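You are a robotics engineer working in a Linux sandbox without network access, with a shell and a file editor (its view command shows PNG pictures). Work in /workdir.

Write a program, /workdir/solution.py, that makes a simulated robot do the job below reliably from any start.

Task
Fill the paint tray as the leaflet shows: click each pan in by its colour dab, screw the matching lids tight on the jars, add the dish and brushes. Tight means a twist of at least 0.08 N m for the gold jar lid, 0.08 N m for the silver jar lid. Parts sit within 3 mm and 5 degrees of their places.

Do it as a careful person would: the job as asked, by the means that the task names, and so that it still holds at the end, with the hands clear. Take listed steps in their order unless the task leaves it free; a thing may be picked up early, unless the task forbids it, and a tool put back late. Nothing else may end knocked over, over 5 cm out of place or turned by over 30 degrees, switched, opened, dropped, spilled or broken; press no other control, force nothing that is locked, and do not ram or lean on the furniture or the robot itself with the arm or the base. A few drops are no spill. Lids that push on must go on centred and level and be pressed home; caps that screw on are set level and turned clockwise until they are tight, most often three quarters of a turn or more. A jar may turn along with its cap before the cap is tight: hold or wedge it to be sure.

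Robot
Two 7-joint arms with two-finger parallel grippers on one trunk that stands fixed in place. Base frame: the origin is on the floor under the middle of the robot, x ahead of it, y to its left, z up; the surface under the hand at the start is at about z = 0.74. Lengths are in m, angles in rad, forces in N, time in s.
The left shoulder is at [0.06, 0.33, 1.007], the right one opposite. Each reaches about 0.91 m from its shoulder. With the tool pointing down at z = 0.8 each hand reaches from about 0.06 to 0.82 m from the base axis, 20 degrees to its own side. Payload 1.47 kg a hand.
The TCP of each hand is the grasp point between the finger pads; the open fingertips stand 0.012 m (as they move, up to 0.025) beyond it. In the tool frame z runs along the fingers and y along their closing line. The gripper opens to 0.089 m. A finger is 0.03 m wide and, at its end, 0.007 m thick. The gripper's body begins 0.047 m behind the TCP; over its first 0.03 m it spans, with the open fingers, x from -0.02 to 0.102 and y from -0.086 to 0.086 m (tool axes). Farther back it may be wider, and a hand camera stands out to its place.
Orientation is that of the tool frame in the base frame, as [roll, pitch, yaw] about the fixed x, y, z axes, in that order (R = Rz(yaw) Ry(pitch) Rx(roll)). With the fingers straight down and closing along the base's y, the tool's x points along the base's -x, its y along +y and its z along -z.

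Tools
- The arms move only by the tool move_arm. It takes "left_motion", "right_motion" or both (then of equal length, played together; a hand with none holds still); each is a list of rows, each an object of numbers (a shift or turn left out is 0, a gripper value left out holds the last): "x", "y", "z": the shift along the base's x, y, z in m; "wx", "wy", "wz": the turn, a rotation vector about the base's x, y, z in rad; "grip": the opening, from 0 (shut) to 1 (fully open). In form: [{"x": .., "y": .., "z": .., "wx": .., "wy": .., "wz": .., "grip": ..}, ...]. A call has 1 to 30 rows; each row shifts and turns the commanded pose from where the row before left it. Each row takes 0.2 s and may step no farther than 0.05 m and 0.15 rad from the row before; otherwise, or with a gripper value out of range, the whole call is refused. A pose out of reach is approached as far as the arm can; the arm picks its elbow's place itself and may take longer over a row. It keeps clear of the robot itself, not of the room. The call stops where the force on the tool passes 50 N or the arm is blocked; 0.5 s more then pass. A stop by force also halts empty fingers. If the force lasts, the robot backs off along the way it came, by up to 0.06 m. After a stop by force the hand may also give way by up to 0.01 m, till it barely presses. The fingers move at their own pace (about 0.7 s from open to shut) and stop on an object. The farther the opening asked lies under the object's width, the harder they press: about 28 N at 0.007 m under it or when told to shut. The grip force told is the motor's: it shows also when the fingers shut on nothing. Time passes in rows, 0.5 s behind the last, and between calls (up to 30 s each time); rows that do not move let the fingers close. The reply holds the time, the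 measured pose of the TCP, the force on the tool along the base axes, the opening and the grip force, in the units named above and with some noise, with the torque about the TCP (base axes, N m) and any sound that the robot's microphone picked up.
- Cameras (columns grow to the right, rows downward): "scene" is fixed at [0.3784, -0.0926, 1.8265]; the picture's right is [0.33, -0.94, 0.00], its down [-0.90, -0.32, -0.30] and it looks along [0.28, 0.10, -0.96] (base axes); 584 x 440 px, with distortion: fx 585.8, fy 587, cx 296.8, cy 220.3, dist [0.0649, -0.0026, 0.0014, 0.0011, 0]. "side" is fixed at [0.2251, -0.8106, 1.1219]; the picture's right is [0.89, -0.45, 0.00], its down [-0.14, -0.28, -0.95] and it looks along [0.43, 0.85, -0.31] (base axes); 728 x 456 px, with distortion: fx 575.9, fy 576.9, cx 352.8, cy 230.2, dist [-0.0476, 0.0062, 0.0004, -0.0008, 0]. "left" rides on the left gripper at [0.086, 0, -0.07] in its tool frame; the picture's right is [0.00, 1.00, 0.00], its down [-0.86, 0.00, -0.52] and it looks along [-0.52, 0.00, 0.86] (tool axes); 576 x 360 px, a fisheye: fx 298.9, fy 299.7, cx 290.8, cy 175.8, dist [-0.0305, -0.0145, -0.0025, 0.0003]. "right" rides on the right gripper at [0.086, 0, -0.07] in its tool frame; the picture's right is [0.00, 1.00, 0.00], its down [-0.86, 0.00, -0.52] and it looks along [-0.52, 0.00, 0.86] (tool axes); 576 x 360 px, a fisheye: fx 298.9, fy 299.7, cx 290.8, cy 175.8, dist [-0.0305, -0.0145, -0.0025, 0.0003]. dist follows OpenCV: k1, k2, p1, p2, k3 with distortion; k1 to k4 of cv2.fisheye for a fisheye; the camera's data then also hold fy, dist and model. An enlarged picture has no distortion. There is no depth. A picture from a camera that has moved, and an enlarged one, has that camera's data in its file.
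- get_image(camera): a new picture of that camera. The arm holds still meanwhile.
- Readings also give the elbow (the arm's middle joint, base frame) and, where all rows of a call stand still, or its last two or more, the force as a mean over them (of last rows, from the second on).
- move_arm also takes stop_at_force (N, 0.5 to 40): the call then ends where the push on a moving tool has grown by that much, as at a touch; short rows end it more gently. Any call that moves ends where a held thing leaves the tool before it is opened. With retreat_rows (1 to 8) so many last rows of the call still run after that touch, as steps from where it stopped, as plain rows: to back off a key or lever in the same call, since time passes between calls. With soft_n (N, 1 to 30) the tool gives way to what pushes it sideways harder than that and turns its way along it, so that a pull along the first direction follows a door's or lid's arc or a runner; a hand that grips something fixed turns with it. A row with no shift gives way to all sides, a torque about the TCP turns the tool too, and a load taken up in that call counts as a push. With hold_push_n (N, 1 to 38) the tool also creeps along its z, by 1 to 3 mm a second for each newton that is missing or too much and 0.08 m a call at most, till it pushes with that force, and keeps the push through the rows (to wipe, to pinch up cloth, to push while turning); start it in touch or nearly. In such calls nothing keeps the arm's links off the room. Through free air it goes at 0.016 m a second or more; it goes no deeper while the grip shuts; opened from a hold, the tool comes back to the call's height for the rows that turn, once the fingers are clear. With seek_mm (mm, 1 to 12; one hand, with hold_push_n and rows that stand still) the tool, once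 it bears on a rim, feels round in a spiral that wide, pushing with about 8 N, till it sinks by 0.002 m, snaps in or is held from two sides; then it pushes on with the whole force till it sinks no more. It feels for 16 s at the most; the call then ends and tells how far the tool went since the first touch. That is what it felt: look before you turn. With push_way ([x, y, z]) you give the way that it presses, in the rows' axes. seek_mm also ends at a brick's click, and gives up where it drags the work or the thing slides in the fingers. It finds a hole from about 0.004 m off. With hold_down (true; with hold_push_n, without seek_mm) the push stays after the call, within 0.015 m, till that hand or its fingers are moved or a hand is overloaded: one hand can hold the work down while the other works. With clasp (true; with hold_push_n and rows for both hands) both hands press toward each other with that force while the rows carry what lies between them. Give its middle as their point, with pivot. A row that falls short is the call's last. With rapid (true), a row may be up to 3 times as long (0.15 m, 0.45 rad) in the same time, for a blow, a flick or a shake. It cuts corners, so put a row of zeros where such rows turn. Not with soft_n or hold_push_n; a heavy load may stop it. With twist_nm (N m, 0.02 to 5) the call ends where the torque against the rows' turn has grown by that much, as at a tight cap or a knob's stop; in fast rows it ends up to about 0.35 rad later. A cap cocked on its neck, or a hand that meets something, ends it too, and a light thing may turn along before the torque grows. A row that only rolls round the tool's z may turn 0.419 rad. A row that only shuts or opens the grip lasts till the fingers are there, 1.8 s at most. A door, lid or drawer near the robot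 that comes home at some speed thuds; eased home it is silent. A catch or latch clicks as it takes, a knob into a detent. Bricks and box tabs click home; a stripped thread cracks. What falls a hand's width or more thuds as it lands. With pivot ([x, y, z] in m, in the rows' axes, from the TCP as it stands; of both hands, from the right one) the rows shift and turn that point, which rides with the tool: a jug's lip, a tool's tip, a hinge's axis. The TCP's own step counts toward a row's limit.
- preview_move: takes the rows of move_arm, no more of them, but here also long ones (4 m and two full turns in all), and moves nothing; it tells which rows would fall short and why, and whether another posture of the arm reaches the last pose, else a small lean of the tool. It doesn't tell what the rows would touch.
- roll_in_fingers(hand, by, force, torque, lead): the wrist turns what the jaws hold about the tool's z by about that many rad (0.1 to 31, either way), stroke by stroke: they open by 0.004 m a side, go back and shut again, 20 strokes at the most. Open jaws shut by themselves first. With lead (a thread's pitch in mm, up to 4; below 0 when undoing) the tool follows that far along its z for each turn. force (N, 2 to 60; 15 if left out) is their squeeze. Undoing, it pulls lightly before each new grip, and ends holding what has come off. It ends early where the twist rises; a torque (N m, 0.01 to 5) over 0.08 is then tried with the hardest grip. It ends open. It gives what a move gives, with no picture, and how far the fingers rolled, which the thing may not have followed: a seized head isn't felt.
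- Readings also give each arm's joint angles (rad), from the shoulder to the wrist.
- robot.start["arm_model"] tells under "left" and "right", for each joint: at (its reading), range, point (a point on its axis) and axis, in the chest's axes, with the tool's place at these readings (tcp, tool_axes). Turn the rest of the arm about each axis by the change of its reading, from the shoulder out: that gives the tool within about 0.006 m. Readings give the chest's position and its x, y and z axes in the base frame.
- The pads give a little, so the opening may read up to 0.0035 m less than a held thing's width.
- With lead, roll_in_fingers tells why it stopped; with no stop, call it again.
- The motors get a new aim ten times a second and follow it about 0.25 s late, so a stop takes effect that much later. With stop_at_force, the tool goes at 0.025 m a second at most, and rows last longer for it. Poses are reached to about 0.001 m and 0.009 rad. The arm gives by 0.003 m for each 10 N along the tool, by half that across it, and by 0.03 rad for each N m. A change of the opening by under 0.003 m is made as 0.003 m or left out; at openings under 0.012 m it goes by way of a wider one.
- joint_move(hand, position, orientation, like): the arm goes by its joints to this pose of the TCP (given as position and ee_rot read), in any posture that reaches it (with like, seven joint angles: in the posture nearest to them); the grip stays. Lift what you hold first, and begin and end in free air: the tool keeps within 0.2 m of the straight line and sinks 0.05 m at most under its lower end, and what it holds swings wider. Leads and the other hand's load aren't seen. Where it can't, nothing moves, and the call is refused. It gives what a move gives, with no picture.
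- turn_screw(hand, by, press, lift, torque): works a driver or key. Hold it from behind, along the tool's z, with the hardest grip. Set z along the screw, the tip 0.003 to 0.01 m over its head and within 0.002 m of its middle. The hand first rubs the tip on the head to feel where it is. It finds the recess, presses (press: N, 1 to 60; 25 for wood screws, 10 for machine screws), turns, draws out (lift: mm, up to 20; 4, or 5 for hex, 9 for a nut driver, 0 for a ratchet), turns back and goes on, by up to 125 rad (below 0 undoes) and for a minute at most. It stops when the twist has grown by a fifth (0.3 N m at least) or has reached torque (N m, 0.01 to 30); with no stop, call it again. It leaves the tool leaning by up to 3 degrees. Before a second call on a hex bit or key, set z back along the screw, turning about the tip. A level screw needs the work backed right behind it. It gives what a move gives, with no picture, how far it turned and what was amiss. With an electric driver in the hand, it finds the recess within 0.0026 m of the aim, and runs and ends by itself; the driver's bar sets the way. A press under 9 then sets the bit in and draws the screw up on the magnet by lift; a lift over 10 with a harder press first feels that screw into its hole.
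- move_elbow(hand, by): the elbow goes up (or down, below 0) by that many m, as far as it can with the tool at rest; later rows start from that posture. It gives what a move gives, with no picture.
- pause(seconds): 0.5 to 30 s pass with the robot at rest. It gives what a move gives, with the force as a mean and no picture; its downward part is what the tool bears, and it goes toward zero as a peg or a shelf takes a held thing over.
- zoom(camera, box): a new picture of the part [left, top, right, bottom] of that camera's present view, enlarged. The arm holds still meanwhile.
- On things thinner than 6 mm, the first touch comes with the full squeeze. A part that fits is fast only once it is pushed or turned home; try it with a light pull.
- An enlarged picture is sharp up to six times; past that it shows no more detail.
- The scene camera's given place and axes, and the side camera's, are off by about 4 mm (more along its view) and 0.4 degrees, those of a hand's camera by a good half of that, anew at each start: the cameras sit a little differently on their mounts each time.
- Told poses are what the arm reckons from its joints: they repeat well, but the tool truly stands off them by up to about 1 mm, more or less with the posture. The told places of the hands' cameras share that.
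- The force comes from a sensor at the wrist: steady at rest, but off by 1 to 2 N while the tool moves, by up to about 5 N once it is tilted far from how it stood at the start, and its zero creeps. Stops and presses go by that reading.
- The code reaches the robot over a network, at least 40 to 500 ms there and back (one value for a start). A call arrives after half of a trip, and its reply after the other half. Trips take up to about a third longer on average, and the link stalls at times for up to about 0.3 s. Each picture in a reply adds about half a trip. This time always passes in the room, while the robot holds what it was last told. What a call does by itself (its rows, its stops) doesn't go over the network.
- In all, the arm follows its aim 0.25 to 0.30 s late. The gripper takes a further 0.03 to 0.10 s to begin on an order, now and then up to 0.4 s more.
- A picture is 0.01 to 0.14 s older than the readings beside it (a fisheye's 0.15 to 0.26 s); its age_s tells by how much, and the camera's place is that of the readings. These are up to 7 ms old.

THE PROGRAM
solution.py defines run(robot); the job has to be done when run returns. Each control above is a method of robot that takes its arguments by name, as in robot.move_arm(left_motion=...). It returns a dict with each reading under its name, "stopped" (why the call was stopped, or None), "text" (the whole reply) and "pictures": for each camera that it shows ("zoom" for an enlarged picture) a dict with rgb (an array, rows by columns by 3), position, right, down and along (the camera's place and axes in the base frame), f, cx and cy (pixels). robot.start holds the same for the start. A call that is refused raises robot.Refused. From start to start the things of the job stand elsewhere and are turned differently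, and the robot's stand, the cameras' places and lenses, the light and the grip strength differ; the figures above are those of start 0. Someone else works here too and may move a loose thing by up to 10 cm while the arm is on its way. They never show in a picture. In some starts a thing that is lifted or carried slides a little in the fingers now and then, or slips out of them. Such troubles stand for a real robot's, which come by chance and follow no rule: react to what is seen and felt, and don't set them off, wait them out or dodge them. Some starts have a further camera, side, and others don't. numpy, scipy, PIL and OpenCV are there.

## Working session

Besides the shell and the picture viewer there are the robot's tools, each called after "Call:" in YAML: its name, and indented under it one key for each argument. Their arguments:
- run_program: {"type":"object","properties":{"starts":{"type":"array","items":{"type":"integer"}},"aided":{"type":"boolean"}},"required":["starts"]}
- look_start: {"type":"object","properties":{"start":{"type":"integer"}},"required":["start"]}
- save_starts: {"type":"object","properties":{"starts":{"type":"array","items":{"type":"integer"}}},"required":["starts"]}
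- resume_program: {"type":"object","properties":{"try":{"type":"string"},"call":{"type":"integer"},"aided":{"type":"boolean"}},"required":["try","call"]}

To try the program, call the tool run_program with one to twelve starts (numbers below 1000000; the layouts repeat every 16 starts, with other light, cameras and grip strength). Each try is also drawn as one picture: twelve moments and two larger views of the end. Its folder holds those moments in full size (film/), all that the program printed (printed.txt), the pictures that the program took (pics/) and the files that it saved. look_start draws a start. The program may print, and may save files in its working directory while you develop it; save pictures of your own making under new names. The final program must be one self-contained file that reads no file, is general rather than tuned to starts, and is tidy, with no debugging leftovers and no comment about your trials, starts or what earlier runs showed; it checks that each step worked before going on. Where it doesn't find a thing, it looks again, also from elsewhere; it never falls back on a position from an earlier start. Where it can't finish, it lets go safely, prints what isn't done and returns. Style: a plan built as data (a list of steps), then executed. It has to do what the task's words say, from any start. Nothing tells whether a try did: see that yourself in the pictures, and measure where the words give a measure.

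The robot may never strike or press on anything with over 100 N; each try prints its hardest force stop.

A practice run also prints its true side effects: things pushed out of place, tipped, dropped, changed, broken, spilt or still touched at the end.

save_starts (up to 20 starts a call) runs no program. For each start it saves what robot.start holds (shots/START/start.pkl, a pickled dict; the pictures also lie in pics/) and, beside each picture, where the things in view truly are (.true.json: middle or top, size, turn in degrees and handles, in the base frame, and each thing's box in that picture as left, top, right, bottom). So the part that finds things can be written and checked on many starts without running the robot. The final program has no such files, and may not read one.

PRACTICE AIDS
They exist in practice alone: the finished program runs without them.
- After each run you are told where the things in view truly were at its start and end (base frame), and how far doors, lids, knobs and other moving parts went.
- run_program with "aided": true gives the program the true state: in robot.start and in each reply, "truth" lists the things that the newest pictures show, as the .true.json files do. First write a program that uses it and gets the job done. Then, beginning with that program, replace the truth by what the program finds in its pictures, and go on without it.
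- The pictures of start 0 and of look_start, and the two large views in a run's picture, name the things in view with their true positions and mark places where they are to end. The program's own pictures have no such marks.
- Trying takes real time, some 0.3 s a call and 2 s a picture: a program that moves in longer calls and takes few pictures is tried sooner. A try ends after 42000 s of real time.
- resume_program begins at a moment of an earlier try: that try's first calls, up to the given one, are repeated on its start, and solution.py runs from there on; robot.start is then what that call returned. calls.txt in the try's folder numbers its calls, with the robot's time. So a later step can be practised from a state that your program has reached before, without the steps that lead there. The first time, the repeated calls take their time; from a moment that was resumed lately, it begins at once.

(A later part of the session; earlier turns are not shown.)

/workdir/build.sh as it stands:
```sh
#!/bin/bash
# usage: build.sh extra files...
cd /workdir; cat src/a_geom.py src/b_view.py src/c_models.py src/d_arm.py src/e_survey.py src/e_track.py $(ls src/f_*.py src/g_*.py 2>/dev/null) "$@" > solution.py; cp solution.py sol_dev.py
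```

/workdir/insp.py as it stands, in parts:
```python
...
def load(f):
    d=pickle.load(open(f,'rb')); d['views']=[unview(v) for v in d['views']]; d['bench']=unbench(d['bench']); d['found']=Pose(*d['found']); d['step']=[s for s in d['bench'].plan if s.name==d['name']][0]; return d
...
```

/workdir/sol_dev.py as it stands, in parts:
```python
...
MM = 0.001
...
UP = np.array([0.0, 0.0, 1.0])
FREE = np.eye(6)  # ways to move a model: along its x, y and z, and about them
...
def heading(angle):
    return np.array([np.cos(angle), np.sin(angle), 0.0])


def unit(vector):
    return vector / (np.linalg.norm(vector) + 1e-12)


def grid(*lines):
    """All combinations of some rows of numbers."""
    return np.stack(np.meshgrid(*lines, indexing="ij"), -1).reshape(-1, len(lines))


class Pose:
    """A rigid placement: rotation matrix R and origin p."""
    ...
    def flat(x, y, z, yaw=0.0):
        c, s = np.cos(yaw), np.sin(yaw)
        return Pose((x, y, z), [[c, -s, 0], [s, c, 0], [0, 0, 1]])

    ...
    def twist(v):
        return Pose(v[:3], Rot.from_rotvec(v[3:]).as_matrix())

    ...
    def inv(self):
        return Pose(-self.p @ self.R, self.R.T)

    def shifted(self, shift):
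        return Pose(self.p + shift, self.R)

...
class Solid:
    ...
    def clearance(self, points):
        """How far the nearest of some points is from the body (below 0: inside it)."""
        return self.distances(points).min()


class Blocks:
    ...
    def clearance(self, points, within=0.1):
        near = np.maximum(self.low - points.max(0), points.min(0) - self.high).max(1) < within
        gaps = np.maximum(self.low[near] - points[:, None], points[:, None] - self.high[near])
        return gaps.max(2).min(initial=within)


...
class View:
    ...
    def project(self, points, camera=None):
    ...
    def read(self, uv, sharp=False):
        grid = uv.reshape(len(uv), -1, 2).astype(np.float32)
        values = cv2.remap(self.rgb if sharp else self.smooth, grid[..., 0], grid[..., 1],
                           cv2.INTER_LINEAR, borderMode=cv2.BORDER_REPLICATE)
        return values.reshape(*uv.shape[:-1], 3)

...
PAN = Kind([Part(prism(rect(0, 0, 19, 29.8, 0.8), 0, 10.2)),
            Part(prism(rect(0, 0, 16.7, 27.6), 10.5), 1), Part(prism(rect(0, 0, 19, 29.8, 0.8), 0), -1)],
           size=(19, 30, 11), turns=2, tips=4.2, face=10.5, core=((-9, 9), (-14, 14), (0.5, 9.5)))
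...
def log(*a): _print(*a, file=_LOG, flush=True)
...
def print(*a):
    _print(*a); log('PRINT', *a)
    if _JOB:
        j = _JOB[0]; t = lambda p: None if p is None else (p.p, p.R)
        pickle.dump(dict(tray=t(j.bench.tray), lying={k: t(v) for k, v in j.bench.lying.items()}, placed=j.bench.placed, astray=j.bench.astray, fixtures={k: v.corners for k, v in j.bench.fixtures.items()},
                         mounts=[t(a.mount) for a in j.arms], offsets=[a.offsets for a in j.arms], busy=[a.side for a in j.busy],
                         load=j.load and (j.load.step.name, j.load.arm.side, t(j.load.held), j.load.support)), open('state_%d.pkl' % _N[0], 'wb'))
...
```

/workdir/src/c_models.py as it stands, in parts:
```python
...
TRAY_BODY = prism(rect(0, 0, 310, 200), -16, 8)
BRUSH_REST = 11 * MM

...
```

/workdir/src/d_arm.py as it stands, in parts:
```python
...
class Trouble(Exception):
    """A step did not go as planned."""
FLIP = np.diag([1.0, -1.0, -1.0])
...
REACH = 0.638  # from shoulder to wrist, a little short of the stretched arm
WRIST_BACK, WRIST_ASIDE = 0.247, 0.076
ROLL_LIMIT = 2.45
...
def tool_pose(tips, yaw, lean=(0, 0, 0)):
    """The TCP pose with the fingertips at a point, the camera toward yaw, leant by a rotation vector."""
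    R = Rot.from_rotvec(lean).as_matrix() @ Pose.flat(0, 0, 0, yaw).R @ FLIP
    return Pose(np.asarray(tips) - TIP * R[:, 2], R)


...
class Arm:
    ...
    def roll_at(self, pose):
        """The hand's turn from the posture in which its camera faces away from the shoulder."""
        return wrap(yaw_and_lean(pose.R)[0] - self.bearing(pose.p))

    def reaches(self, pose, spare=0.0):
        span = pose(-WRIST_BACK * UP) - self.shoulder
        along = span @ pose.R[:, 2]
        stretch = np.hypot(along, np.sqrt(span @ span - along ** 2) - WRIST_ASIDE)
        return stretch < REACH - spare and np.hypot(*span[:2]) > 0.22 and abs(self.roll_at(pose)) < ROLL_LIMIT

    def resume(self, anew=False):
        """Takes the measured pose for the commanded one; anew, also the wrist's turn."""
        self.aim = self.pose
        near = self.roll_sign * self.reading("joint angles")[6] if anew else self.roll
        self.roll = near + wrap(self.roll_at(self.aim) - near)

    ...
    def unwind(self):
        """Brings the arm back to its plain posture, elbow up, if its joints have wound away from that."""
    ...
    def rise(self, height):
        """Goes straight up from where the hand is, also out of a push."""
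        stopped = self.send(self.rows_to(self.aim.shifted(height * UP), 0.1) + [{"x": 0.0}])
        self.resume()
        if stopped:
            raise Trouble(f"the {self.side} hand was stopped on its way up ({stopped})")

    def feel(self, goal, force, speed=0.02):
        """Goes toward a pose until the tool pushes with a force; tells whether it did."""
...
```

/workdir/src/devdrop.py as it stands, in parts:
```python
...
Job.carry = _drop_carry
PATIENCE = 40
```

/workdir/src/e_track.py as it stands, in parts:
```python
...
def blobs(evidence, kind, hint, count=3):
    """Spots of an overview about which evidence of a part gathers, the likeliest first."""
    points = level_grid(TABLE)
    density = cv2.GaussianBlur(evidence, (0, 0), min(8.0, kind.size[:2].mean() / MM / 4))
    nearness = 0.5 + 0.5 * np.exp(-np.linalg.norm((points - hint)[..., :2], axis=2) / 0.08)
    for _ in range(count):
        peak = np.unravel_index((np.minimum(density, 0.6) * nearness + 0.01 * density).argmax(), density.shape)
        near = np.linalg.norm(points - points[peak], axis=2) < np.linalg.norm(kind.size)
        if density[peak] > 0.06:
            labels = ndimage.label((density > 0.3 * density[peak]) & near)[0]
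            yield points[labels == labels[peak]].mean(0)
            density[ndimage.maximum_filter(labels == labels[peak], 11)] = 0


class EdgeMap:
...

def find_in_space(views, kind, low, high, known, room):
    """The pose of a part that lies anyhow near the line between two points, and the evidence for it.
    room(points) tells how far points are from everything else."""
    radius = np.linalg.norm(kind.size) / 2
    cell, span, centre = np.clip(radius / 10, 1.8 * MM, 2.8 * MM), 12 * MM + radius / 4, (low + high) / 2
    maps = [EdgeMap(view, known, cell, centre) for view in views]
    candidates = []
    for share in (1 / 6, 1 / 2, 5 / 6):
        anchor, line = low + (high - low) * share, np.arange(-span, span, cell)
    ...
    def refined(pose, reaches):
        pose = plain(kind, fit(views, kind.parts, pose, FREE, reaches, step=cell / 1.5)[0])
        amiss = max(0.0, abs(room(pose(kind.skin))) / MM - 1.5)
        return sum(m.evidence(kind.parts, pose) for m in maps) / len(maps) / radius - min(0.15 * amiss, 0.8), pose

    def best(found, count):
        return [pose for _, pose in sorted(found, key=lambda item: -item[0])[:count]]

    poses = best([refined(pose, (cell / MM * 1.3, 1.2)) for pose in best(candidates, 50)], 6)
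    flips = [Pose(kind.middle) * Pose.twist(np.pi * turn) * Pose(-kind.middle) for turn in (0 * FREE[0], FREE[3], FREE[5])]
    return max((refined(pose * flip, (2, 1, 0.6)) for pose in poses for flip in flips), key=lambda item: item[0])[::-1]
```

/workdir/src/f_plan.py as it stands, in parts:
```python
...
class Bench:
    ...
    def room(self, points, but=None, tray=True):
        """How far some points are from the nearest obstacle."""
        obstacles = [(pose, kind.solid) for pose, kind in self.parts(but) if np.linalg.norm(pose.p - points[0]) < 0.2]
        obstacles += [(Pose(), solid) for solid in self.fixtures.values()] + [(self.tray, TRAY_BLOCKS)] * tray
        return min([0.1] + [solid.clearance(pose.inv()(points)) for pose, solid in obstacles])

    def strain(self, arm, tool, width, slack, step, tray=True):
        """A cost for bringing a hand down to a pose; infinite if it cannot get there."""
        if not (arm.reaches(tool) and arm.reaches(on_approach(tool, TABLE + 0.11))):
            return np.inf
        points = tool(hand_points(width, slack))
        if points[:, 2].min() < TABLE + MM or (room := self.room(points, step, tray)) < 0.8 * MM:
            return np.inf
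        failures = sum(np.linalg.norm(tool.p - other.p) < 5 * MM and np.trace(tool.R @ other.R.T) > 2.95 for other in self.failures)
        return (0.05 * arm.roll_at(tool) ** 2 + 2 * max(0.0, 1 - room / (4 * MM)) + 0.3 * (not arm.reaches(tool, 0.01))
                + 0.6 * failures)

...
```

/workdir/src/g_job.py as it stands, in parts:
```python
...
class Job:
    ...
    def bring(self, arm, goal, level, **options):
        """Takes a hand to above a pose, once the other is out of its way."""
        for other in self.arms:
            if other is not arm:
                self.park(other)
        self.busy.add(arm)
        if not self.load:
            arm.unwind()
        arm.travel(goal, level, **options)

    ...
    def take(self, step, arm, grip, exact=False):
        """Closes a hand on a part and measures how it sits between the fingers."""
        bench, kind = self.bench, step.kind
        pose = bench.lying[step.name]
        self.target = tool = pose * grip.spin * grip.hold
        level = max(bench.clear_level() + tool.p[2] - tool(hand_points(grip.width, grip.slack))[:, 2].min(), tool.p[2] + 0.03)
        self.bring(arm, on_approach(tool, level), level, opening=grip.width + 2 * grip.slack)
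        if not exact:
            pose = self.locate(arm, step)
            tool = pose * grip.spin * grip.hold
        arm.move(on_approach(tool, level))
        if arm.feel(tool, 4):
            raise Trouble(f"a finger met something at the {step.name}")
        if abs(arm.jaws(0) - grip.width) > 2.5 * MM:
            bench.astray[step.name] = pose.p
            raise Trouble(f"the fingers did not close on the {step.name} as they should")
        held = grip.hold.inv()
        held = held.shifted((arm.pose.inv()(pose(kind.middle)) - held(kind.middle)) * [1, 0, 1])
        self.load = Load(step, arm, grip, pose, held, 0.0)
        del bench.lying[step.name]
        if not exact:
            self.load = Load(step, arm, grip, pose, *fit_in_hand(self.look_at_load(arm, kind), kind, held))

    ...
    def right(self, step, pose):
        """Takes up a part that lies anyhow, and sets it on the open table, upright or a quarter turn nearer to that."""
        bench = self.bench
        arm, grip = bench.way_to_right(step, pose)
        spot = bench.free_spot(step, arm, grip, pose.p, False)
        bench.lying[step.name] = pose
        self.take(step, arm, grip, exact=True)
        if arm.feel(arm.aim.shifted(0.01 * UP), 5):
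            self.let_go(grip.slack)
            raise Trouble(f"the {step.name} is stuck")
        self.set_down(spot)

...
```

```bash
cd /workdir && L=runs/028_start17/log.txt; grep -n -B7 -E "PRINT (white|pink|teal|brown) pan: (a finger|the white pan is stuck|the fingers)" $L | grep -vE "pic |^--" | sed -E 's/ +/ /g; s/move //; s/\((left|right) hand\)//' | cut -c1-200 | head -64
```

```text
283-free_spot white pan -> <410.0 -100.0 740.0|-50.9 0.0> 
284-TAKE white pan left grip<-20.4 0.0 16.8|180.0 147.8> w30 c3.3 rest<13.5 0.0 28.2|0.0 173.6>
285- c191 492.3 r n=23 [0.2205, -0.5213, 1.074] [0.499 0.002] F [0.0, 0.0, 0.0] w 0.0888 0.2 j7 -1.0 el 1.23
286- c192 498.7 l n=24 [0.7227, -0.1451, 0.8081] [-1.323 1.002] F [-0.3, -0.3, -0.4] w 0.0373 0.0 j7 -0.8 el 0.97
287- c193 500.0 l n=2 [0.7224, -0.1457, 0.8083] [-1.326 1.002] F [0.0, -0.3, -0.1] w 0.0373 0.0 j7 -0.8 el 0.96
288- c194 501.4 l n=10 stop_=4 [0.7238, -0.1434, 0.8002] [-1.324 1.002] F [-0.1, -0.3, -0.6] w 0.0373 0.1 j7 -0.7 el 0.95 left hand out of reach, approached as far as the arm can: row 3 (row 3: joint 
289- c195 502.7 l n=1 [0.7238, -0.1434, 0.8001] [-1.324 1.002] F [0.0, -0.2, -0.2] w 0.0 20.6 j7 -0.7 el 0.95
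290:PRINT white pan: the fingers did not close on the white pan as they should
451- c311 799.4 r n=20 [0.2184, -0.5201, 1.0739] [0.505 0.006] F [0.2, 0.1, 0.0] w 0.0888 0.1 j7 -1.4 el 1.25
452- c312 800.9 l n=4 [0.2197, 0.5187, 0.9344] [-0.497 0. ] F [0.1, -1.0, 0.1] w 0.0307 0.1 j7 -0.2 el 0.98
453- c313 804.3 l n=10 [0.4793, 0.2646, 0.9341] [-0.501 0.008] F [0.0, -1.0, 0.1] w 0.0307 0.1 j7 0.4 el 1.15
454- c314 808.4 join l n=0 posit=[0.48, 0.26408000000000004, 0.9348000000000001] orien=[3.141592653589793, 0.0, 0.0] like=[0.0, 0.0, 0.0, 2.0, 0.0, 1.1, 0.0] [0.4801, 0.2642, 0.9346] [0. 0.004] F [-0.
455- c315 813.4 l n=21 [0.4232, -0.0877, 0.8078] [-2.459 1.001] F [0.0, -0.9, -0.4] w 0.037 0.0 j7 -2.3 el 1.17
456- c316 814.5 l n=2 [0.4232, -0.0877, 0.808] [-2.458 1.002] F [-0.1, -0.8, 0.0] w 0.037 0.1 j7 -2.3 el 1.17
457- c317 817.7 l n=11 stop_=4 [0.4235, -0.0874, 0.769] [-2.458 1. ] F [-0.2, -0.6, 0.0] w 0.037 0.2 j7 -2.3 el 1.15 stop 11 : FORCE
458:PRINT white pan: a finger met something at the white pan
492- c339 878.4 l n=25 [0.4227, -0.0874, 0.8086] [-2.466 0.998] F [0.3, -0.7, 0.2] w 0.037 0.1 j7 -2.2 el 1.17
493- c340 879.4 l n=2 [0.4227, -0.0872, 0.809] [-2.464 0.999] F [0.3, -0.5, 0.1] w 0.037 0.0 j7 -2.2 el 1.17
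494- c341 882.5 l n=11 stop_=4 [0.423, -0.0869, 0.7682] [-2.459 0.995] F [-0.6, -0.7, 2.2] w 0.037 0.1 j7 -2.3 el 1.14
495- c342 883.5 l n=1 [0.4234, -0.0874, 0.7684] [-2.459 0.997] F [0.2, -1.6, 1.6] w 0.03 27.8 j7 -2.3 el 1.14
496- c343 884.4 l n=3 stop_=5 [0.4231, -0.0872, 0.7684] [-2.459 0.997] F [0.0, -0.5, 0.8] w 0.03 28.3 j7 -2.3 el 1.14 stop 1 : FORCE
497- c344 885.5 l n=1 [0.4231, -0.0872, 0.7684] [-2.459 0.995] F [0.4, -0.3, 0.3] w 0.037 0.0 j7 -2.3 el 1.14
498- c345 886.7 l n=3 [0.4229, -0.0877, 0.7995] [-2.459 0.996] F [0.2, -0.6, 0.0] w 0.037 0.1 j7 -2.2 el 1.16
499:PRINT white pan: the white pan is stuck
568-way_to_right white pan -> (left grip<-18.5 0.0 -16.7|-0.0 60.1> w30 c14.4 rest<20.7 0.0 30.3|0.0 154.7>) 
569-free_spot white pan -> <410.0 -100.0 740.0|-50.9 0.0> 
570-TAKE white pan left grip<-18.5 0.0 -16.7|-0.0 60.1> w30 c14.4 rest<20.7 0.0 30.3|0.0 154.7>
571- c394 1017.4 r n=19 [0.22, -0.5213, 1.0756] [0.497 0.003] F [0.0, 0.0, 0.3] w 0.0888 0.1 j7 -1.4 el 1.25
572- c395 1023.2 l n=25 [0.4158, -0.0974, 0.8071] [-2.333 1. ] F [0.0, 0.0, -0.3] w 0.037 0.1 j7 -2.4 el 1.19
573- c396 1024.3 l n=2 [0.4158, -0.0976, 0.8071] [-2.331 1. ] F [0.1, -0.4, -0.1] w 0.037 0.0 j7 -2.4 el 1.20
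574- c397 1027.3 l n=10 stop_=4 [0.4153, -0.0982, 0.7694] [-2.331 0.997] F [-0.3, -1.5, 1.1] w 0.037 0.2 j7 -2.4 el 1.18 stop 10 : FORCE
575:PRINT white pan: a finger met something at the white pan
1071-way_to_right pink pan -> (right grip<-0.0 -11.7 -17.5|90.0 57.5> w19 c15.3 rest<22.0 0.0 30.4|0.0 152.0>) 
1072-free_spot pink pan -> <470.0 120.0 740.0|139.3 0.0> 
1073-TAKE pink pan right grip<-0.0 -11.7 -17.5|90.0 57.5> w19 c15.3 rest<22.0 0.0 30.4|0.0 152.0>
1074- c744 1778.0 l n=26 [0.2193, 0.5196, 1.0749] [-0.499 0.004] F [1.3, 0.4, 0.4] w 0.0888 0.0 j7 -1.7 el 1.24
1075- c745 1783.9 r n=23 [0.6651, 0.109, 0.8082] [1.235 0.997] F [-0.1, 0.2, -0.1] w 0.0257 0.1 j7 -2.1 el 1.14
1076- c746 1784.9 r n=2 [0.6652, 0.1087, 0.8082] [1.236 0.997] F [-0.1, 0.0, -0.2] w 0.0257 0.0 j7 -2.1 el 1.14
1077- c747 1788.0 r n=11 stop_=4 [0.6658, 0.1089, 0.77] [1.236 0.995] F [0.0, 0.0, 0.0] w 0.0257 0.0 j7 -2.1 el 1.11 stop 11 : FORCE
1078:PRINT pink pan: a finger met something at the pink pan
2818-way_to_right teal pan -> (right grip<0.0 13.7 -14.9|-90.0 58.5> w19 c13.8 rest<19.3 0.0 30.5|0.0 153.1>) 
2819-free_spot teal pan -> <570.0 120.0 740.0|133.1 0.0> 
2820-TAKE teal pan right grip<0.0 13.7 -14.9|-90.0 58.5> w19 c13.8 rest<19.3 0.0 30.5|0.0 153.1>
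2821- c2003 4798.3 l n=26 [0.2185, 0.5209, 1.0742] [-0.504 0.003] F [2.7, 0.7, 1.1] w 0.0888 0.1 j7 -0.7 el 1.18
2822- c2004 4804.1 r n=23 [0.5854, 0.1082, 0.808] [1.845 0.998] F [-0.3, -0.1, -0.7] w 0.0261 0.0 j7 -2.2 el 1.14
2823- c2005 4805.2 r n=2 [0.5866, 0.1083, 0.8081] [1.844 0.998] F [-0.5, -0.3, -1.4] w 0.0261 0.0 j7 -2.2 el 1.14
2824- c2006 4808.3 r n=11 stop_=4 [0.586, 0.1083, 0.7706] [1.844 0.996] F [-0.2, -0.5, -0.6] w 0.0261 0.0 j7 -2.2 el 1.12 stop 11 : FORCE
2825:PRINT teal pan: a finger met something at the teal pan
3386-way_to_right brown pan -> (left grip<18.5 0.0 -16.7|-180.0 60.1> w30 c14.5 rest<20.7 0.0 30.3|0.0 154.7>) 
3387-free_spot brown pan -> <410.0 -80.0 740.0|-49.5 0.0> 
3388-TAKE brown pan left grip<18.5 0.0 -16.7|-180.0 60.1> w30 c14.5 rest<20.7 0.0 30.3|0.0 154.7>
3389- c2409 5752.5 r n=20 [0.2204, -0.5199, 1.0744] [0.499 0.004] F [0.4, 0.0, -1.0] w 0.0888 0.0 j7 -1.4 el 1.25
3390- c2410 5758.4 l n=25 [0.422, -0.0672, 0.8082] [-2.435 0.998] F [1.8, 1.1, 1.0] w 0.037 0.0 j7 -2.4 el 1.19
3391- c2411 5759.4 l n=2 [0.4222, -0.0672, 0.8086] [-2.434 0.997] F [1.9, 1.2, 1.2] w 0.037 0.1 j7 -2.4 el 1.19
3392- c2412 5762.6 l n=11 stop_=4 [0.4228, -0.0668, 0.7716] [-2.434 0.995] F [1.7, 1.1, 2.0] w 0.037 0.1 j7 -2.5 el 1.17 stop 11 : FORCE
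3393:PRINT brown pan: a finger met something at the brown pan
```

```bash
cd /workdir && L=runs/028_start17/log.txt; grep -n -B4 -E "PRINT .*(fell short|black pan: a finger)" $L | grep -vE "pic |^--" | sed -E 's/ +/ /g; s/move //; s/\((left|right) hand\)//' | cut -c1-250 | head -60;  grep -E "^(PERFORM|inspect|way_to_right|DROP|PRINT|FASTEN|TAKE)" $L | tail -28 | cut -c1-150
```

```text
2095- c1482 3595.5 r n=3 stop_=5 [0.486, 0.1647, 0.7774] [1.223 1.002] F [-0.4, -0.7, -1.3] w 0.0188 28.1 j7 -1.2 el 1.09
2096-SET_DOWN <470.0 180.0 740.0|131.4 0.0>
2097- c1483 3597.4 r n=16 [0.4824, 0.1678, 0.8305] [1.347 0.863] F [-0.5, -0.6, -0.9] w 0.0188 27.6 j7 -2.5 el 1.04 right hand out of reach, approached as far as the arm can: row 4 (row 4: joint 1 at its end (1 is at the shoulder); short by 0.002 m a
2098- c1484 3598.5 r n=2 [0.4866, 0.1645, 0.8287] [1.219 0.997] F [-0.3, -0.5, -0.9] w 0.0188 27.7 j7 -2.3 el 1.01
2099:PRINT pink pan: the right hand did not arrive (it fell short)
2103-free_spot pink pan -> <470.0 160.0 740.0|130.3 0.0> 
2104-SET_DOWN <470.0 160.0 740.0|130.3 0.0>
2105- c1487 3602.4 r n=15 [0.483, 0.1664, 0.8465] [1.344 0.855] F [-0.2, -0.4, -0.9] w 0.0188 28.0 j7 -2.5 el 1.06 right hand out of reach, approached as far as the arm can: row 3 (row 3: joint 1 at its end (1 is at the shoulder); short by 0.002 m an
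2106- c1488 3603.7 r n=2 [0.4869, 0.1639, 0.849] [1.217 0.99 ] F [-0.4, -0.7, -1.1] w 0.0188 28.0 j7 -2.3 el 1.03
2107:PRINT pink pan: the right hand did not arrive (it fell short)
2323- c1649 4011.1 r n=3 stop_=5 [0.4644, 0.1483, 0.7775] [0.868 1.002] F [-0.4, -0.4, -1.1] w 0.03 28.0 j7 -1.8 el 0.94
2324-SET_DOWN <470.0 160.0 740.0|141.7 0.0>
2325- c1650 4012.4 r n=17 [0.4649, 0.1462, 0.8239] [0.865 0.997] F [-0.4, -0.1, -1.4] w 0.03 27.9 j7 -1.8 el 0.99 right hand out of reach, approached as far as the arm can: row 3 (row 3: joint 1 at its end (1 is at the shoulder); short by 0.004 m and
2326- c1651 4013.2 r n=1 [0.4651, 0.1462, 0.8236] [0.865 0.997] F [-0.5, -0.3, -1.3] w 0.03 27.6 j7 -1.8 el 0.99
2327:PRINT pink pan: the right hand did not arrive (it fell short)
2331-free_spot pink pan -> <470.0 120.0 740.0|93.5 0.0> 
2332-SET_DOWN <470.0 120.0 740.0|93.5 0.0>
2333- c1654 4016.8 r n=13 [0.4647, 0.1461, 0.8432] [0.866 0.997] F [-0.6, 0.0, -1.0] w 0.03 27.7 j7 -1.8 el 0.99 right hand out of reach, approached as far as the arm can: row 2 (row 2: joint 1 at its end (1 is at the shoulder); short by 0.002 m and 
2334- c1655 4017.8 r n=1 [0.4645, 0.1463, 0.843] [0.865 0.997] F [-0.7, -0.3, -1.2] w 0.03 27.8 j7 -1.8 el 1.00
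2335:PRINT pink pan: the right hand did not arrive (it fell short)
3262- c2320 5529.9 l n=3 stop_=5 [0.4014, -0.0898, 0.7768] [-0.878 1. ] F [2.3, 1.8, 1.4] w 0.03 28.1 j7 1.4 el 1.00
3263-SET_DOWN <410.0 -100.0 740.0|-50.9 0.0>
3264- c2321 5532.8 l n=11 [0.4148, -0.1077, 0.8235] [-0.885 0.049] F [2.1, 1.6, 1.9] w 0.03 28.0 j7 0.7 el 1.09 left hand out of reach, approached as far as the arm can: row 10 (row 10: joint 1 at its end (1 is at the shoulder); short by 0.001 m and 
3265- c2322 5535.2 l n=8 [0.4026, -0.0891, 0.8236] [-0.881 0.997] F [2.4, 2.1, 1.7] w 0.03 27.8 j7 1.4 el 1.04
3266:PRINT brown pan: the left hand did not arrive (it fell short)
4399- c3136 7499.9 l n=3 stop_=5 [0.4015, -0.0497, 0.7774] [-0.84 0.998] F [2.1, 2.3, 1.3] w 0.03 27.6 j7 -1.1 el 1.09
4400-SET_DOWN <410.0 -60.0 740.0|-48.1 0.0>
4401- c3137 7502.1 l n=14 [0.4099, -0.06, 0.8271] [-0.836 0.445] F [2.0, 2.1, 1.0] w 0.03 27.3 j7 -2.0 el 1.10 left hand out of reach, approached as far as the arm can: row 7 (row 7: joint 1 at its end (1 is at the shoulder); short by 0.003 m and 0.1
4402- c3138 7503.6 l n=4 [0.4023, -0.0499, 0.8261] [-0.843 1.002] F [2.5, 2.3, 1.0] w 0.03 27.6 j7 -1.4 el 1.06
4403:PRINT brown pan: the left hand did not arrive (it fell short)
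4407-free_spot brown pan -> <410.0 -40.0 740.0|-0.8 0.0> 
4408-SET_DOWN <410.0 -40.0 740.0|-0.8 0.0>
4409- c3141 7508.6 l n=14 [0.4195, -0.0445, 0.8342] [-0.36 0.303] F [2.1, 2.0, 1.5] w 0.03 27.4 j7 -1.9 el 1.08 left hand out of reach, approached as far as the arm can: row 9 (row 9: joint 1 at its end (1 is at the shoulder); short by 0.003 m and 0.
4410- c3142 7510.9 l n=7 [0.4026, -0.0505, 0.8466] [-0.848 1. ] F [2.3, 1.9, 0.8] w 0.03 27.7 j7 -1.3 el 1.09
4411:PRINT brown pan: the left hand did not arrive (it fell short)
4740- fit locate <408.5 -97.6 740.0|33.6 0.0> moved 0.85
4741- c3377 8020.0 r n=2 [0.4073, -0.0992, 0.8055] [0.585 0.004] F [1.3, 0.3, -0.4] w 0.0419 0.1 j7 0.0 el 1.29
4742- c3378 8022.7 r n=10 stop_=4 [0.4064, -0.0999, 0.776] [0.585 0.004] F [1.0, 0.1, -0.2] w 0.0419 0.0 j7 0.1 el 1.29 stop 10 : FORCE
4743:PRINT black pan: a finger met something at the black pan
4768- fit locate <408.1 -99.5 740.0|33.5 0.0> moved 0.99
4769- c3396 8052.1 l n=2 [0.4104, -0.098, 0.8049] [-2.559 0.003] F [2.4, 1.8, 0.3] w 0.0419 0.1 j7 -1.7 el 1.24
4770- c3397 8054.9 l n=10 stop_=4 [0.4107, -0.0987, 0.7754] [-2.559e+00 2.000e-03] F [2.3, 1.8, 1.2] w 0.0419 0.1 j7 -1.7 el 1.23 stop 10 : FORCE
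4771:PRINT black pan: a finger met something at the black pan
4795- fit locate <408.5 -97.6 740.0|33.6 0.0> moved 0.86
4796- c3414 8078.7 r n=2 [0.4059, -0.1006, 0.806] [0.591 0.005] F [1.4, 0.5, -1.0] w 0.0416 0.2 j7 0.0 el 1.29
4797- c3415 8081.4 r n=10 stop_=4 [0.4064, -0.0998, 0.7761] [0.591 0.004] F [1.6, 0.1, 0.9] w 0.0416 0.0 j7 0.0 el 1.28 stop 10 : FORCE
4798:PRINT black pan: a finger met something at the black pan
4823- fit locate <408.2 -99.5 740.0|33.3 0.0> moved 0.86
4824- c3433 8111.0 l n=2 [0.411, -0.0969, 0.8063] [0.585 0.001] F [2.3, 1.5, 0.4] w 0.0419 0.0 j7 1.7 el 1.24
4825- c3434 8113.8 l n=10 stop_=4 [0.4108, -0.0973, 0.7754] [0.583 0.002] F [2.4, 1.2, 1.4] w 0.0419 0.1 j7 1.7 el 1.23 stop 10 : FORCE
4826:PRINT black pan: a finger met something at the black pan
4851- fit locate <407.6 -99.4 740.0|33.4 0.0> moved 0.99
4852- c3452 8144.8 l n=2 [0.406, -0.1001, 0.8046] [-2.559 0.003] F [2.1, 1.1, 0.5] w 0.0419 0.0 j7 -1.8 el 1.24
4853- c3453 8147.5 l n=10 stop_=4 [0.4062, -0.1006, 0.7752] [-2.559 0.003] F [1.9, 1.2, 1.0] w 0.0419 0.4 j7 -1.8 el 1.23 stop 10 : FORCE
4854:PRINT black pan: a finger met something at the black pan
TAKE grey pan left grip<-21.8 0.0 16.6|180.0 137.7> w30 c3.5 rest<14.8 0.0 29.5|0.0 163.5>
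inspect grey pan -> (<553.9 117.2 739.3|-24.6 0.2> 5.8489) [27s]
TAKE grey pan left grip<0.0 0.0 29.0|0.0 180.0> w30 c0.0 rest
PERFORM black pan
TAKE black pan left grip<1.8 -0.0 29.2|180.0 165.7> w30 c1.0 rest
TAKE black pan left grip<-3.0 0.0 29.0|180.0 180.0> w30 c0.0 rest
DROP place
PRINT black pan: dropped on purpose (place)
PERFORM black pan
inspect black pan -> (<560.0 -99.7 758.8|79.3 0.9> 2.6901) [23s]
way_to_right black pan -> (right grip<-0.2 -0.0 27.9|0.0 179.5> w30 c0.0 rest<-0.2 0.0 27.9|0.0 179.5>) 
TAKE black pan right grip<-0.2 -0.0 27.9|0.0 179.5> w30 c0.0 rest<-0.2 0.0 27.9|0.0 179.5>
inspect black pan -> (<408.5 -97.8 740.0|33.8 0.3> 4.8214) [22s]
TAKE black pan right grip<-3.0 0.0 29.0|0.0 180.0> w30 c0.0 rest
PRINT black pan: a finger met something at the black pan
PERFORM black pan
TAKE black pan left grip<3.0 -0.0 29.0|180.0 180.0> w30 c0.0 rest
PRINT black pan: a finger met something at the black pan
PERFORM black pan
TAKE black pan right grip<-3.0 0.0 29.0|0.0 180.0> w30 c0.0 rest
PRINT black pan: a finger met something at the black pan
PERFORM black pan
TAKE black pan left grip<3.0 0.0 29.0|0.0 180.0> w30 c0.0 rest
PRINT black pan: a finger met something at the black pan
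PERFORM black pan
TAKE black pan left grip<-3.0 0.0 29.0|180.0 180.0> w30 c0.0 rest
PRINT black pan: a finger met something at the black pan
PRINT Not done: white pan, pink pan, brown pan, black pan, gold jar, silver jar, gold lid, silver lid, dish, first brush, second brush
```

```bash
cd /workdir && python - <<'EOF'
import re
def sub(f,a,b,n=1):
    s=open(f).read(); assert s.count(a)>=1,(f,a); open(f,'w').write(s.replace(a,b,n))
sub('src/e_track.py','''def find_in_space(''','''def paint_shown(views, pose):
    """How plainly the face of a pan that a pose has on top shows paint: by its shade against the white
    walls, or by the ledge that the cake makes along the edges toward the camera."""
    signs, weights = [0.12], [0.5]
    for view in views:
        sight = unit(pose.inv()(view.camera.p) - PAN.size[2] * UP)
        for k in range(4):
            out, along = heading(k * np.pi / 2), heading((k + 1) * np.pi / 2)
            depth, length = PAN.size[k % 2] / 2, PAN.size[1 - k % 2] / 2
            if sight[2] > 0.12 and sight @ out > 0.15:
                across = np.linspace(-min(2.2 * MM, 7 * MM * sight @ out), min(2.2 * MM, 1.4 * depth * sight[2]), 23)
                points = grid(np.linspace(-0.7, 0.7, 15) * length, across) @ [along, unit(np.cross(sight, along))]
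                uv = view.project(pose(points + depth * out + 10.2 * MM * UP)).reshape(15, 23, 2)
                profile = np.log(np.median(view.read(uv, sharp=True), 0) + 20)
                ledge = (np.abs(np.diff(profile, axis=0)).sum(0) - np.abs(profile[-1] - profile[0])).mean()
                signs.append(min(ledge, 0.4) + 0.6 * max(0.0, (profile[0] - profile[-1]).max() - 0.58))
                weights.append((sight @ out * sight[2] * length / MM) ** 2)
    return np.average(signs, weights=weights)


def find_in_space(''')
sub('src/e_track.py','''    return max((refined(pose * flip, (2, 1, 0.6)) for pose in poses for flip in flips), key=lambda item: item[0])[::-1]
''','''    score, pose = max((refined(pose * flip, (2, 1, 0.6)) for pose in poses for flip in flips), key=lambda item: item[0])
    if kind is PAN and paint_shown(views, pose) < paint_shown(views, (pose * flips[1]).shifted(-0.8 * MM * pose.R[:, 2])):
        pose = refined(pose * flips[1], (1.5, 1, 0.6))[1]
    return pose, score
''')
EOF
cat > t5.py <<'EOF'
from insp import *
fs=sorted(glob.glob('runs/028*/insp_*.pkl'))
flip=Pose(PAN.middle)*Pose.twist(np.pi*FREE[3])*Pose(-PAN.middle)
for i,f in enumerate(fs):
    d=load(f); p=d['found']; q=(p*flip).shifted(-0.8*MM*p.R[:,2])
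    a,b=paint_shown(d['views'],p),paint_shown(d['views'],q)
    print('%d %s %3.0f %.2f %.2f %s'%(i,d['name'][:4],np.degrees(p.lean),a,b,'FLIP' if b>a else '    '),end=' | ' if i%4<3 else '\n')
EOF
python t5.py
```

```text
0 whit 179 0.12 0.27 FLIP | 1 whit 179 0.12 0.30 FLIP | 2 whit 178 0.12 0.30 FLIP | 3 whit 178 0.12 0.30 FLIP
4 whit 179 0.12 0.18 FLIP | 5 whit  89 0.21 0.04      | 6 whit  88 0.06 0.26 FLIP | 7 whit 177 0.12 0.03     
8 whit  89 0.09 0.25 FLIP | 9 whit 177 0.12 0.02      | 10 whit 178 0.12 0.02      | 11 whit 177 0.12 0.02     
12 whit 177 0.12 0.19 FLIP | 13 yell  48 0.89 0.12      | 14 yell   1 0.46 0.12      | 15 oran   4 0.42 0.12     
16 oran   1 0.45 0.12      | 17 red   49 0.63 0.12      | 18 red    1 0.44 0.12      | 19 pink 180 0.12 0.40 FLIP
20 pink 180 0.12 0.40 FLIP | 21 pink 180 0.12 0.40 FLIP | 22 pink  88 0.15 0.03      | 23 pink 179 0.12 0.40 FLIP
24 pink  88 0.16 0.08      | 25 pink 179 0.12 0.40 FLIP | 26 pink  88 0.14 0.05      | 27 pink 179 0.12 0.40 FLIP
28 pink  88 0.14 0.05      | 29 pink 180 0.12 0.40 FLIP | 30 pink  89 0.13 0.04      | 31 pink 178 0.12 0.40 FLIP
32 pink  89 0.17 0.06      | 33 pink 179 0.12 0.40 FLIP | 34 pink  90 0.14 0.04      | 35 pink 180 0.12 0.40 FLIP
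36 pink 180 0.12 0.04      | 37 pink  90 0.22 0.07      | 38 pink 179 0.12 0.40 FLIP | 39 pink  88 0.21 0.09     
40 pink 179 0.12 0.40 FLIP | 41 pink  90 0.22 0.07      | 42 pink  89 0.07 0.23 FLIP | 43 pink 179 0.12 0.02     
44 pink 179 0.12 0.02      | 45 pink  90 0.12 0.04      | 46 pink 179 0.12 0.40 FLIP | 47 pink  88 0.01 0.11 FLIP
48 pink 171 0.12 0.07      | 49 purp 174 0.12 0.40 FLIP | 50 purp  89 0.07 0.57 FLIP | 51 purp 180 0.12 0.01     
52 purp  89 0.57 0.05      | 53 purp   1 0.45 0.12      | 54 blue  89 0.53 0.02      | 55 blue   0 0.53 0.12     
56 teal 179 0.12 0.40 FLIP | 57 teal 178 0.12 0.05      | 58 teal 179 0.12 0.09      | 59 teal  89 0.69 0.08     
60 teal   0 0.49 0.12      | 61 gree 170 0.12 0.04      | 62 gree  90 0.69 0.06      | 63 gree   1 0.51 0.12     
64 brow 175 0.12 0.19 FLIP | 65 brow  89 0.04 0.18 FLIP | 66 brow 179 0.12 0.02      | 67 brow  90 0.09 0.25 FLIP
68 brow 177 0.12 0.02      | 69 brow 178 0.12 0.03      | 70 brow 177 0.12 0.19 FLIP | 71 brow  90 0.14 0.04     
72 brow 180 0.12 0.20 FLIP | 73 brow 179 0.12 0.04      | 74 brow  89 0.28 0.01      | 75 brow 170 0.12 0.13 FLIP
76 brow  88 0.07 0.23 FLIP | 77 brow 179 0.12 0.01      | 78 brow  91 0.01 0.29 FLIP | 79 brow 179 0.12 0.02     
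80 brow  89 0.08 0.23 FLIP | 81 brow 178 0.12 0.04      | 82 brow  90 0.13 0.27 FLIP | 83 brow 177 0.12 0.03     
84 brow 177 0.12 0.20 FLIP | 85 brow  91 0.17 0.07      | 86 brow 177 0.12 0.16 FLIP | 87 brow 179 0.12 0.02     
88 brow  89 0.14 0.04      | 89 brow 179 0.12 0.19 FLIP | 90 brow  90 0.24 0.02      | 91 brow 180 0.12 0.20 FLIP
92 grey  91 0.14 0.17 FLIP | 93 grey 173 0.12 0.40 FLIP | 94 grey  88 0.20 0.10      | 95 grey   0 0.40 0.12     
96 blac   1 0.52 0.12      | 97 blac   0 0.44 0.12      | 
```

```bash
cd /workdir && cat > ed.py <<'EOF'
def sub(f,a,b,n=1):
    f='/workdir/src/'+f; s=open(f).read(); assert s.count(a)>=1,(f,a); open(f,'w').write(s.replace(a,b,n))
EOF
python - <<'EOF'
from ed import sub
sub('e_track.py','''    if kind is PAN and paint_shown(views, pose) < paint_shown(views, (pose * flips[1]).shifted(-0.8 * MM * pose.R[:, 2])):
        pose = refined(pose * flips[1], (1.5, 1, 0.6))[1]
''','''    turned_over = pose * Pose(PAN_RIM * UP, FLIP)
    if kind is PAN and paint_shown(views, pose) < paint_shown(views, turned_over):
        pose = refined(turned_over, (1.5, 1, 0.6))[1]
''')
sub('e_track.py','signs, weights = [0.12], [0.5]','signs, weights = [0.1], [0.5]')
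sub('e_track.py','10.2 * MM * UP','PAN_RIM * UP')
sub('c_models.py','BRUSH_REST = 11 * MM','BRUSH_REST, PAN_RIM = 11 * MM, 10.2 * MM')
sub('e_track.py','''    density = cv2.GaussianBlur(evidence, (0, 0)''','''    density = cv2.GaussianBlur(evidence * (points[..., 0] > 0.315), (0, 0)''')
sub('d_arm.py','WRIST_BACK, WRIST_ASIDE = 0.247, 0.076','UPPER_ARM, FOREARM, WRIST_BACK, WRIST_ASIDE = 0.298, 0.35, 0.247, 0.076')
sub('d_arm.py','''    def resume(self''','''    def straightens(self, pose):
        """Whether a pose has the hand about in line with the forearm, or past that: there the arm swings wide."""
        span = pose(-WRIST_BACK * UP) - self.shoulder
        length = np.linalg.norm(span)
        bend = np.arccos(np.clip((length ** 2 + FOREARM ** 2 - UPPER_ARM ** 2) / (2 * length * FOREARM), -1, 1))
        out, aside, up = pose.R[:, 2] @ Pose.flat(0, 0, 0, np.arctan2(span[1], span[0])).R
        return np.arctan2(out, -up) > np.arccos(-span[2] / length) - bend - 0.25 and abs(aside) < 0.62

    def resume(self''')
sub('f_plan.py','''                + 0.6 * failures)''','''                + 3 * arm.straightens(tool) + 0.6 * failures)''')
sub('f_plan.py','''        return min([0.1] + [solid.clearance(pose.inv()(points)) for pose, solid in obstacles])''',
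'''        strays = [np.linalg.norm(points - self.astray[step.name], axis=1).min() - step.kind.size[1] / 2
                  for step in self.plan if but and step is not but and step.name in self.astray]
        return min([0.1, *strays] + [solid.clearance(pose.inv()(points)) for pose, solid in obstacles])''')
sub('g_job.py','''        if not self.load:
            arm.unwind()''','''        if arm.tangled or not self.load:
            arm.unwind()''')
sub('g_job.py','''        if arm.feel(tool, 4):
            raise Trouble(f"a finger met something at the {step.name}")''','''        if arm.feel(tool, 4):
            if arm.pose.p[2] > tool.p[2] + 3 * MM:
                raise Trouble(f"a finger met something at the {step.name}")
            arm.rise(1.5 * MM)''')
sub('g_job.py','if arm.feel(arm.aim.shifted(0.01 * UP), 5):','if arm.feel(arm.aim.shifted(0.015 * UP), 12):')
EOF
cat > t6.py <<'EOF'
from off import *
class A(Arm):
    def __init__(s,side): s.side=side; s.shoulder=np.array([0.06,0.33 if side=='left' else -0.33,1.007])
L,R=A('left'),A('right')
def T(p,yaw,lean): 
    t=tool_pose((0,0,0),yaw,-lean*heading(yaw+np.pi/2)); return Pose(p,t.R)
for a,p,y,l in [(R,(.486,.165,.777),1.22,1.0),(R,(.464,.148,.777),.87,1),(L,(.4,-.09,.777),-.88,1),(L,(.724,-.143,.8),-1.32,1.0),(L,(.423,-.087,.77),-2.458,1),(R,(.665,.109,.77),1.236,1),(R,(.586,.108,.77),1.844,1),(L,(.4,.33,.77),0,0),(L,(.3,.33,.77),0,0),(L,(.85,.33,.77),0,0.9),(L,(.5,.33,.77),0,0.5),(L,(.6,.33,.77),0,0.5)]:
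    t=T(p,y,l); print(a.side,p,round(a.roll_at(t),2),l,a.straightens(t),a.reaches(t))
EOF
python t6.py; grep -E "n=[0-9]+ stop_=4 \[.*\] \[.* (0\.[89]|1\.0)[0-9 ]*\] " runs/028_start17/log.txt | sed -E 's/ +/ /g' | cut -c1-125 | awk '{print $4,$7,$8,$9,$10,$11,$(NF-3),$(NF-2),$(NF-1),$NF}' | head -50
```

```text
right (0.486, 0.165, 0.777) 0.36 1.0 True True
right (0.464, 0.148, 0.777) 0.0 1 True True
left (0.4, -0.09, 0.777) 0.01 1 True True
left (0.724, -0.143, 0.8) -0.7 1.0 False True
left (0.423, -0.087, 0.77) -1.6 1 False True
right (0.665, 0.109, 0.77) 0.61 1 True True
right (0.586, 0.108, 0.77) 1.15 1 False True
left (0.4, 0.33, 0.77) 0.0 0 False True
left (0.3, 0.33, 0.77) 0.0 0 False True
left (0.85, 0.33, 0.77) 0.0 0.9 True True
left (0.5, 0.33, 0.77) 0.0 0.5 True True
left (0.6, 0.33, 0.77) 0.0 0.5 False True
r [0.737, -0.0463, 0.7675] [0.413 1.002] j7 -0.7 el 1.10
l [0.7238, -0.1434, 0.8002] [-1.324 1.002] -0.7 el 0.95 le
l [0.7169, -0.1328, 0.7681] [-0.487 1.004] j7 -0.9 el 1.05
l [0.3985, -0.1133, 0.7677] [0.817 1.005] j7 2.5 el 1.13
l [0.423, -0.0869, 0.7682] [-2.459 0.995] j7 -2.3 el 1.14
l [0.3966, -0.1085, 0.7683] [0.695 0.998] j7 2.5 el 1.15
l [0.4153, -0.0982, 0.7694] [-2.331 0.997] -2.4 el 1.18 sto
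r [0.5481, 0.1026, 0.7707] [2.071 0.804] j7 -2.2 el 1.14
r [0.6218, -0.0499, 0.7884] [1.41 0.801] j7 -2.1 el 1.20
r [0.6658, 0.1089, 0.77] [1.236 0.995] el 1.11 stop 11
l [0.6539, 0.1251, 0.7663] [-0.334 1.002] j7 0.1 el 1.16
l [0.6756, 0.1368, 0.768] [-1.886 1.004] j7 -2.0 el 1.05
l [0.6798, 0.1169, 0.7814] [-0.333 0.089] j7 0.0 el 1.14
l [0.6541, 0.1261, 0.7673] [-0.299 1. j7 -0.3 el 1.16
l [0.6758, 0.1346, 0.767] [-1.866 0.997] j7 -2.2 el 1.08
l [0.6793, 0.1154, 0.7819] [-0.332 0.093] j7 -0.2 el 1.13
l [0.6568, 0.1227, 0.7667] [-0.35 1. j7 -1.7 el 1.07
l [0.6759, 0.1403, 0.7812] [1.269 0.468] j7 0.9 el 1.10
l [0.6791, 0.1173, 0.7824] [-0.335 0.091] j7 -0.0 el 1.14
l [0.656, 0.1257, 0.7687] [-0.327 1.003] j7 -2.2 el 1.16
l [0.6569, 0.1365, 0.7684] [-1.891 1.002] j7 -2.0 el 1.07
l [0.635, 0.1247, 0.7673] [-0.324 1.004] j7 -0.3 el 1.16
l [0.6562, 0.1334, 0.7677] [-1.903 0.998] j7 -2.2 el 1.09
l [0.6598, 0.1157, 0.782] [-0.342 0.1 j7 -0.2 el 1.15
l [0.6337, 0.1255, 0.7682] [-0.341 1.003] j7 -1.7 el 1.08
l [0.6603, 0.1234, 0.7822] [0.455 0.094] j7 0.6 el 1.17
l [0.6457, 0.1293, 0.7669] [-1.115 1.002] j7 -2.4 el 1.19
l [0.6566, 0.1392, 0.7688] [-1.893 1.002] j7 -2.0 el 1.07
l [0.6568, 0.1231, 0.7819] [0.456 0.36 j7 0.7 el 1.11
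l [0.6404, 0.1281, 0.7673] [-1.116 0.998] j7 -2.5 el 1.20
r [0.4975, 0.1747, 0.7713] [2.467 0.801] j7 -2.1 el 1.07
l [0.4766, 0.1898, 0.7675] [-0.67 1.002] j7 -3.0 el 1.28
l [0.5046, 0.1867, 0.7669] [-2.675 1.005] j7 -2.7 el 1.12
l [0.4764, 0.1868, 0.7668] [-0.327 1.003] j7 0.2 el 1.18
l [0.5022, 0.1768, 0.7667] [-0.351 0.003] j7 -0.0 el 1.26
r [0.4859, 0.1647, 0.7672] [1.229 0.996] j7 -1.3 el 1.08
r [0.4867, 0.1649, 0.767] [1.219 0.991] -2.3 el 0.97 sto
r [0.4894, 0.1646, 0.7676] [1.222 1.002] j7 -2.3 el 1.17
r [0.4834, 0.1448, 0.7675] [2.291 1.002] j7 -2.3 el 1.11
r [0.4642, 0.1478, 0.7673] [0.869 1.002] j7 -1.8 el 0.94
r [0.4651, 0.1466, 0.7675] [0.862 0.997] -1.8 el 0.94 sto
r [0.6235, -0.1129, 0.7875] [1.646 1.001] j7 -1.6 el 1.05
l [0.7139, -0.1335, 0.7668] [-0.484 1.003] j7 0.4 el 1.06
r [0.6225, 0.0765, 0.7758] [1.581 1.002] j7 -2.2 el 1.14
l [0.5685, 0.0154, 0.7862] [-1.557 0.996] j7 -2.4 el 1.21
r [0.586, 0.1083, 0.7706] [1.844 0.996] -2.2 el 1.12 sto
r [0.5643, 0.1163, 0.7673] [0.289 0.998] j7 0.9 el 1.09
l [0.5807, -0.016, 0.7882] [-0.267 0.806] j7 2.0 el 1.19
r [0.5725, 0.1115, 0.7677] [0.392 0.995] j7 0.3 el 1.12
l [0.4125, -0.0974, 0.7693] [-2.33 1.001] j7 -2.6 el 1.18
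```

```bash
cd /workdir && cat > cfg.py <<'EOF'

SEED = 2
MODES = ['tray', 'tray', 'wall', 'place']
DROP = lambda step: step.kind is not PAN
EOF
sed -i 's/^PATIENCE = 40$/PATIENCE, TRIES = 24, 4/' src/devdrop.py && ./build.sh src/devlog.py cfg.py src/devdrop.py
```

```text
(no output)
```

Call:
run_program:
  starts: [17]

```text
start 17: the program ran to its end; ended at 2290 s after 1169 calls; force stops 0; side effects: none; picture: runs/029_start17/film.png
truly, at the start (base frame, m): paint tray middle [0.576, -0.092, 0.755], turned -89.0 degrees; gold wax jar middle [0.407, -0.388, 0.757], turned 20.0 degrees; silver wax jar middle [0.486, -0.301, 0.757], turned 140.0 degrees; mixing dish middle [0.448, -0.521, 0.748], turned -171.0 degrees; blue paintbrush middle [0.689, -0.39, 0.756], turned -90.0 degrees; blue paintbrush middle [0.731, -0.39, 0.756], turned -90.0 degrees; white paint pan middle [0.735, 0.365, 0.746], turned -77.0 degrees; yellow paint pan middle [0.408, 0.173, 0.746], turned -88.0 degrees; orange paint pan middle [0.741, 0.082, 0.746], turned -92.0 degrees; red paint pan middle [0.613, 0.119, 0.746], turned -120.0 degrees; pink paint pan middle [0.683, 0.191, 0.746], turned 127.0 degrees; purple paint pan middle [0.531, 0.131, 0.746], turned 99.0 degrees; blue paint pan middle [0.754, 0.239, 0.746], turned 34.0 degrees; teal paint pan middle [0.548, 0.201, 0.746], turned 25.0 degrees; green paint pan middle [0.734, 0.022, 0.746], turned 5.0 degrees; brown paint pan middle [0.618, 0.424, 0.746], turned -49.0 degrees
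truly, at the end (base frame, m): paint tray middle [0.575, -0.094, 0.755], turned -89.0 degrees; gold wax jar middle [0.623, -0.148, 0.773], turned 2.0 degrees; silver wax jar middle [0.625, -0.211, 0.773], turned -180.0 degrees; mixing dish middle [0.536, -0.193, 0.764], turned -89.0 degrees; blue paintbrush middle [0.524, -0.045, 0.768], turned -90.0 degrees; blue paintbrush middle [0.495, -0.045, 0.768], turned -90.0 degrees; white paint pan middle [0.621, 0.029, 0.762], turned -89.0 degrees; yellow paint pan middle [0.622, 0.003, 0.762], turned -89.0 degrees; orange paint pan middle [0.622, -0.023, 0.762], turned -89.0 degrees; red paint pan middle [0.622, -0.049, 0.762], turned 91.0 degrees; pink paint pan middle [0.623, -0.075, 0.762], turned 91.0 degrees; purple paint pan middle [0.623, -0.101, 0.762], turned 91.0 degrees; blue paint pan middle [0.567, 0.028, 0.762], turned 91.0 degrees; teal paint pan middle [0.568, 0.002, 0.762], turned -90.0 degrees; green paint pan middle [0.568, -0.024, 0.762], turned -90.0 degrees; brown paint pan middle [0.568, -0.05, 0.762], turned -89.0 degrees
gold jar: dropped on purpose (place)
silver jar: dropped on purpose (tray)
silver jar: the silver jar is not where it was
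gold lid: dropped on purpose (tray)
gold lid: the gold lid will not lie upright
silver lid: dropped on purpose (tray)
silver lid: the silver lid will not lie upright
silver lid: a finger met something at the silver lid
silver lid: a finger met something at the silver lid
dish: dropped on purpose (place)
first brush: dropped on purpose (tray)
second brush: dropped on purpose (tray)
Not done: silver lid
```

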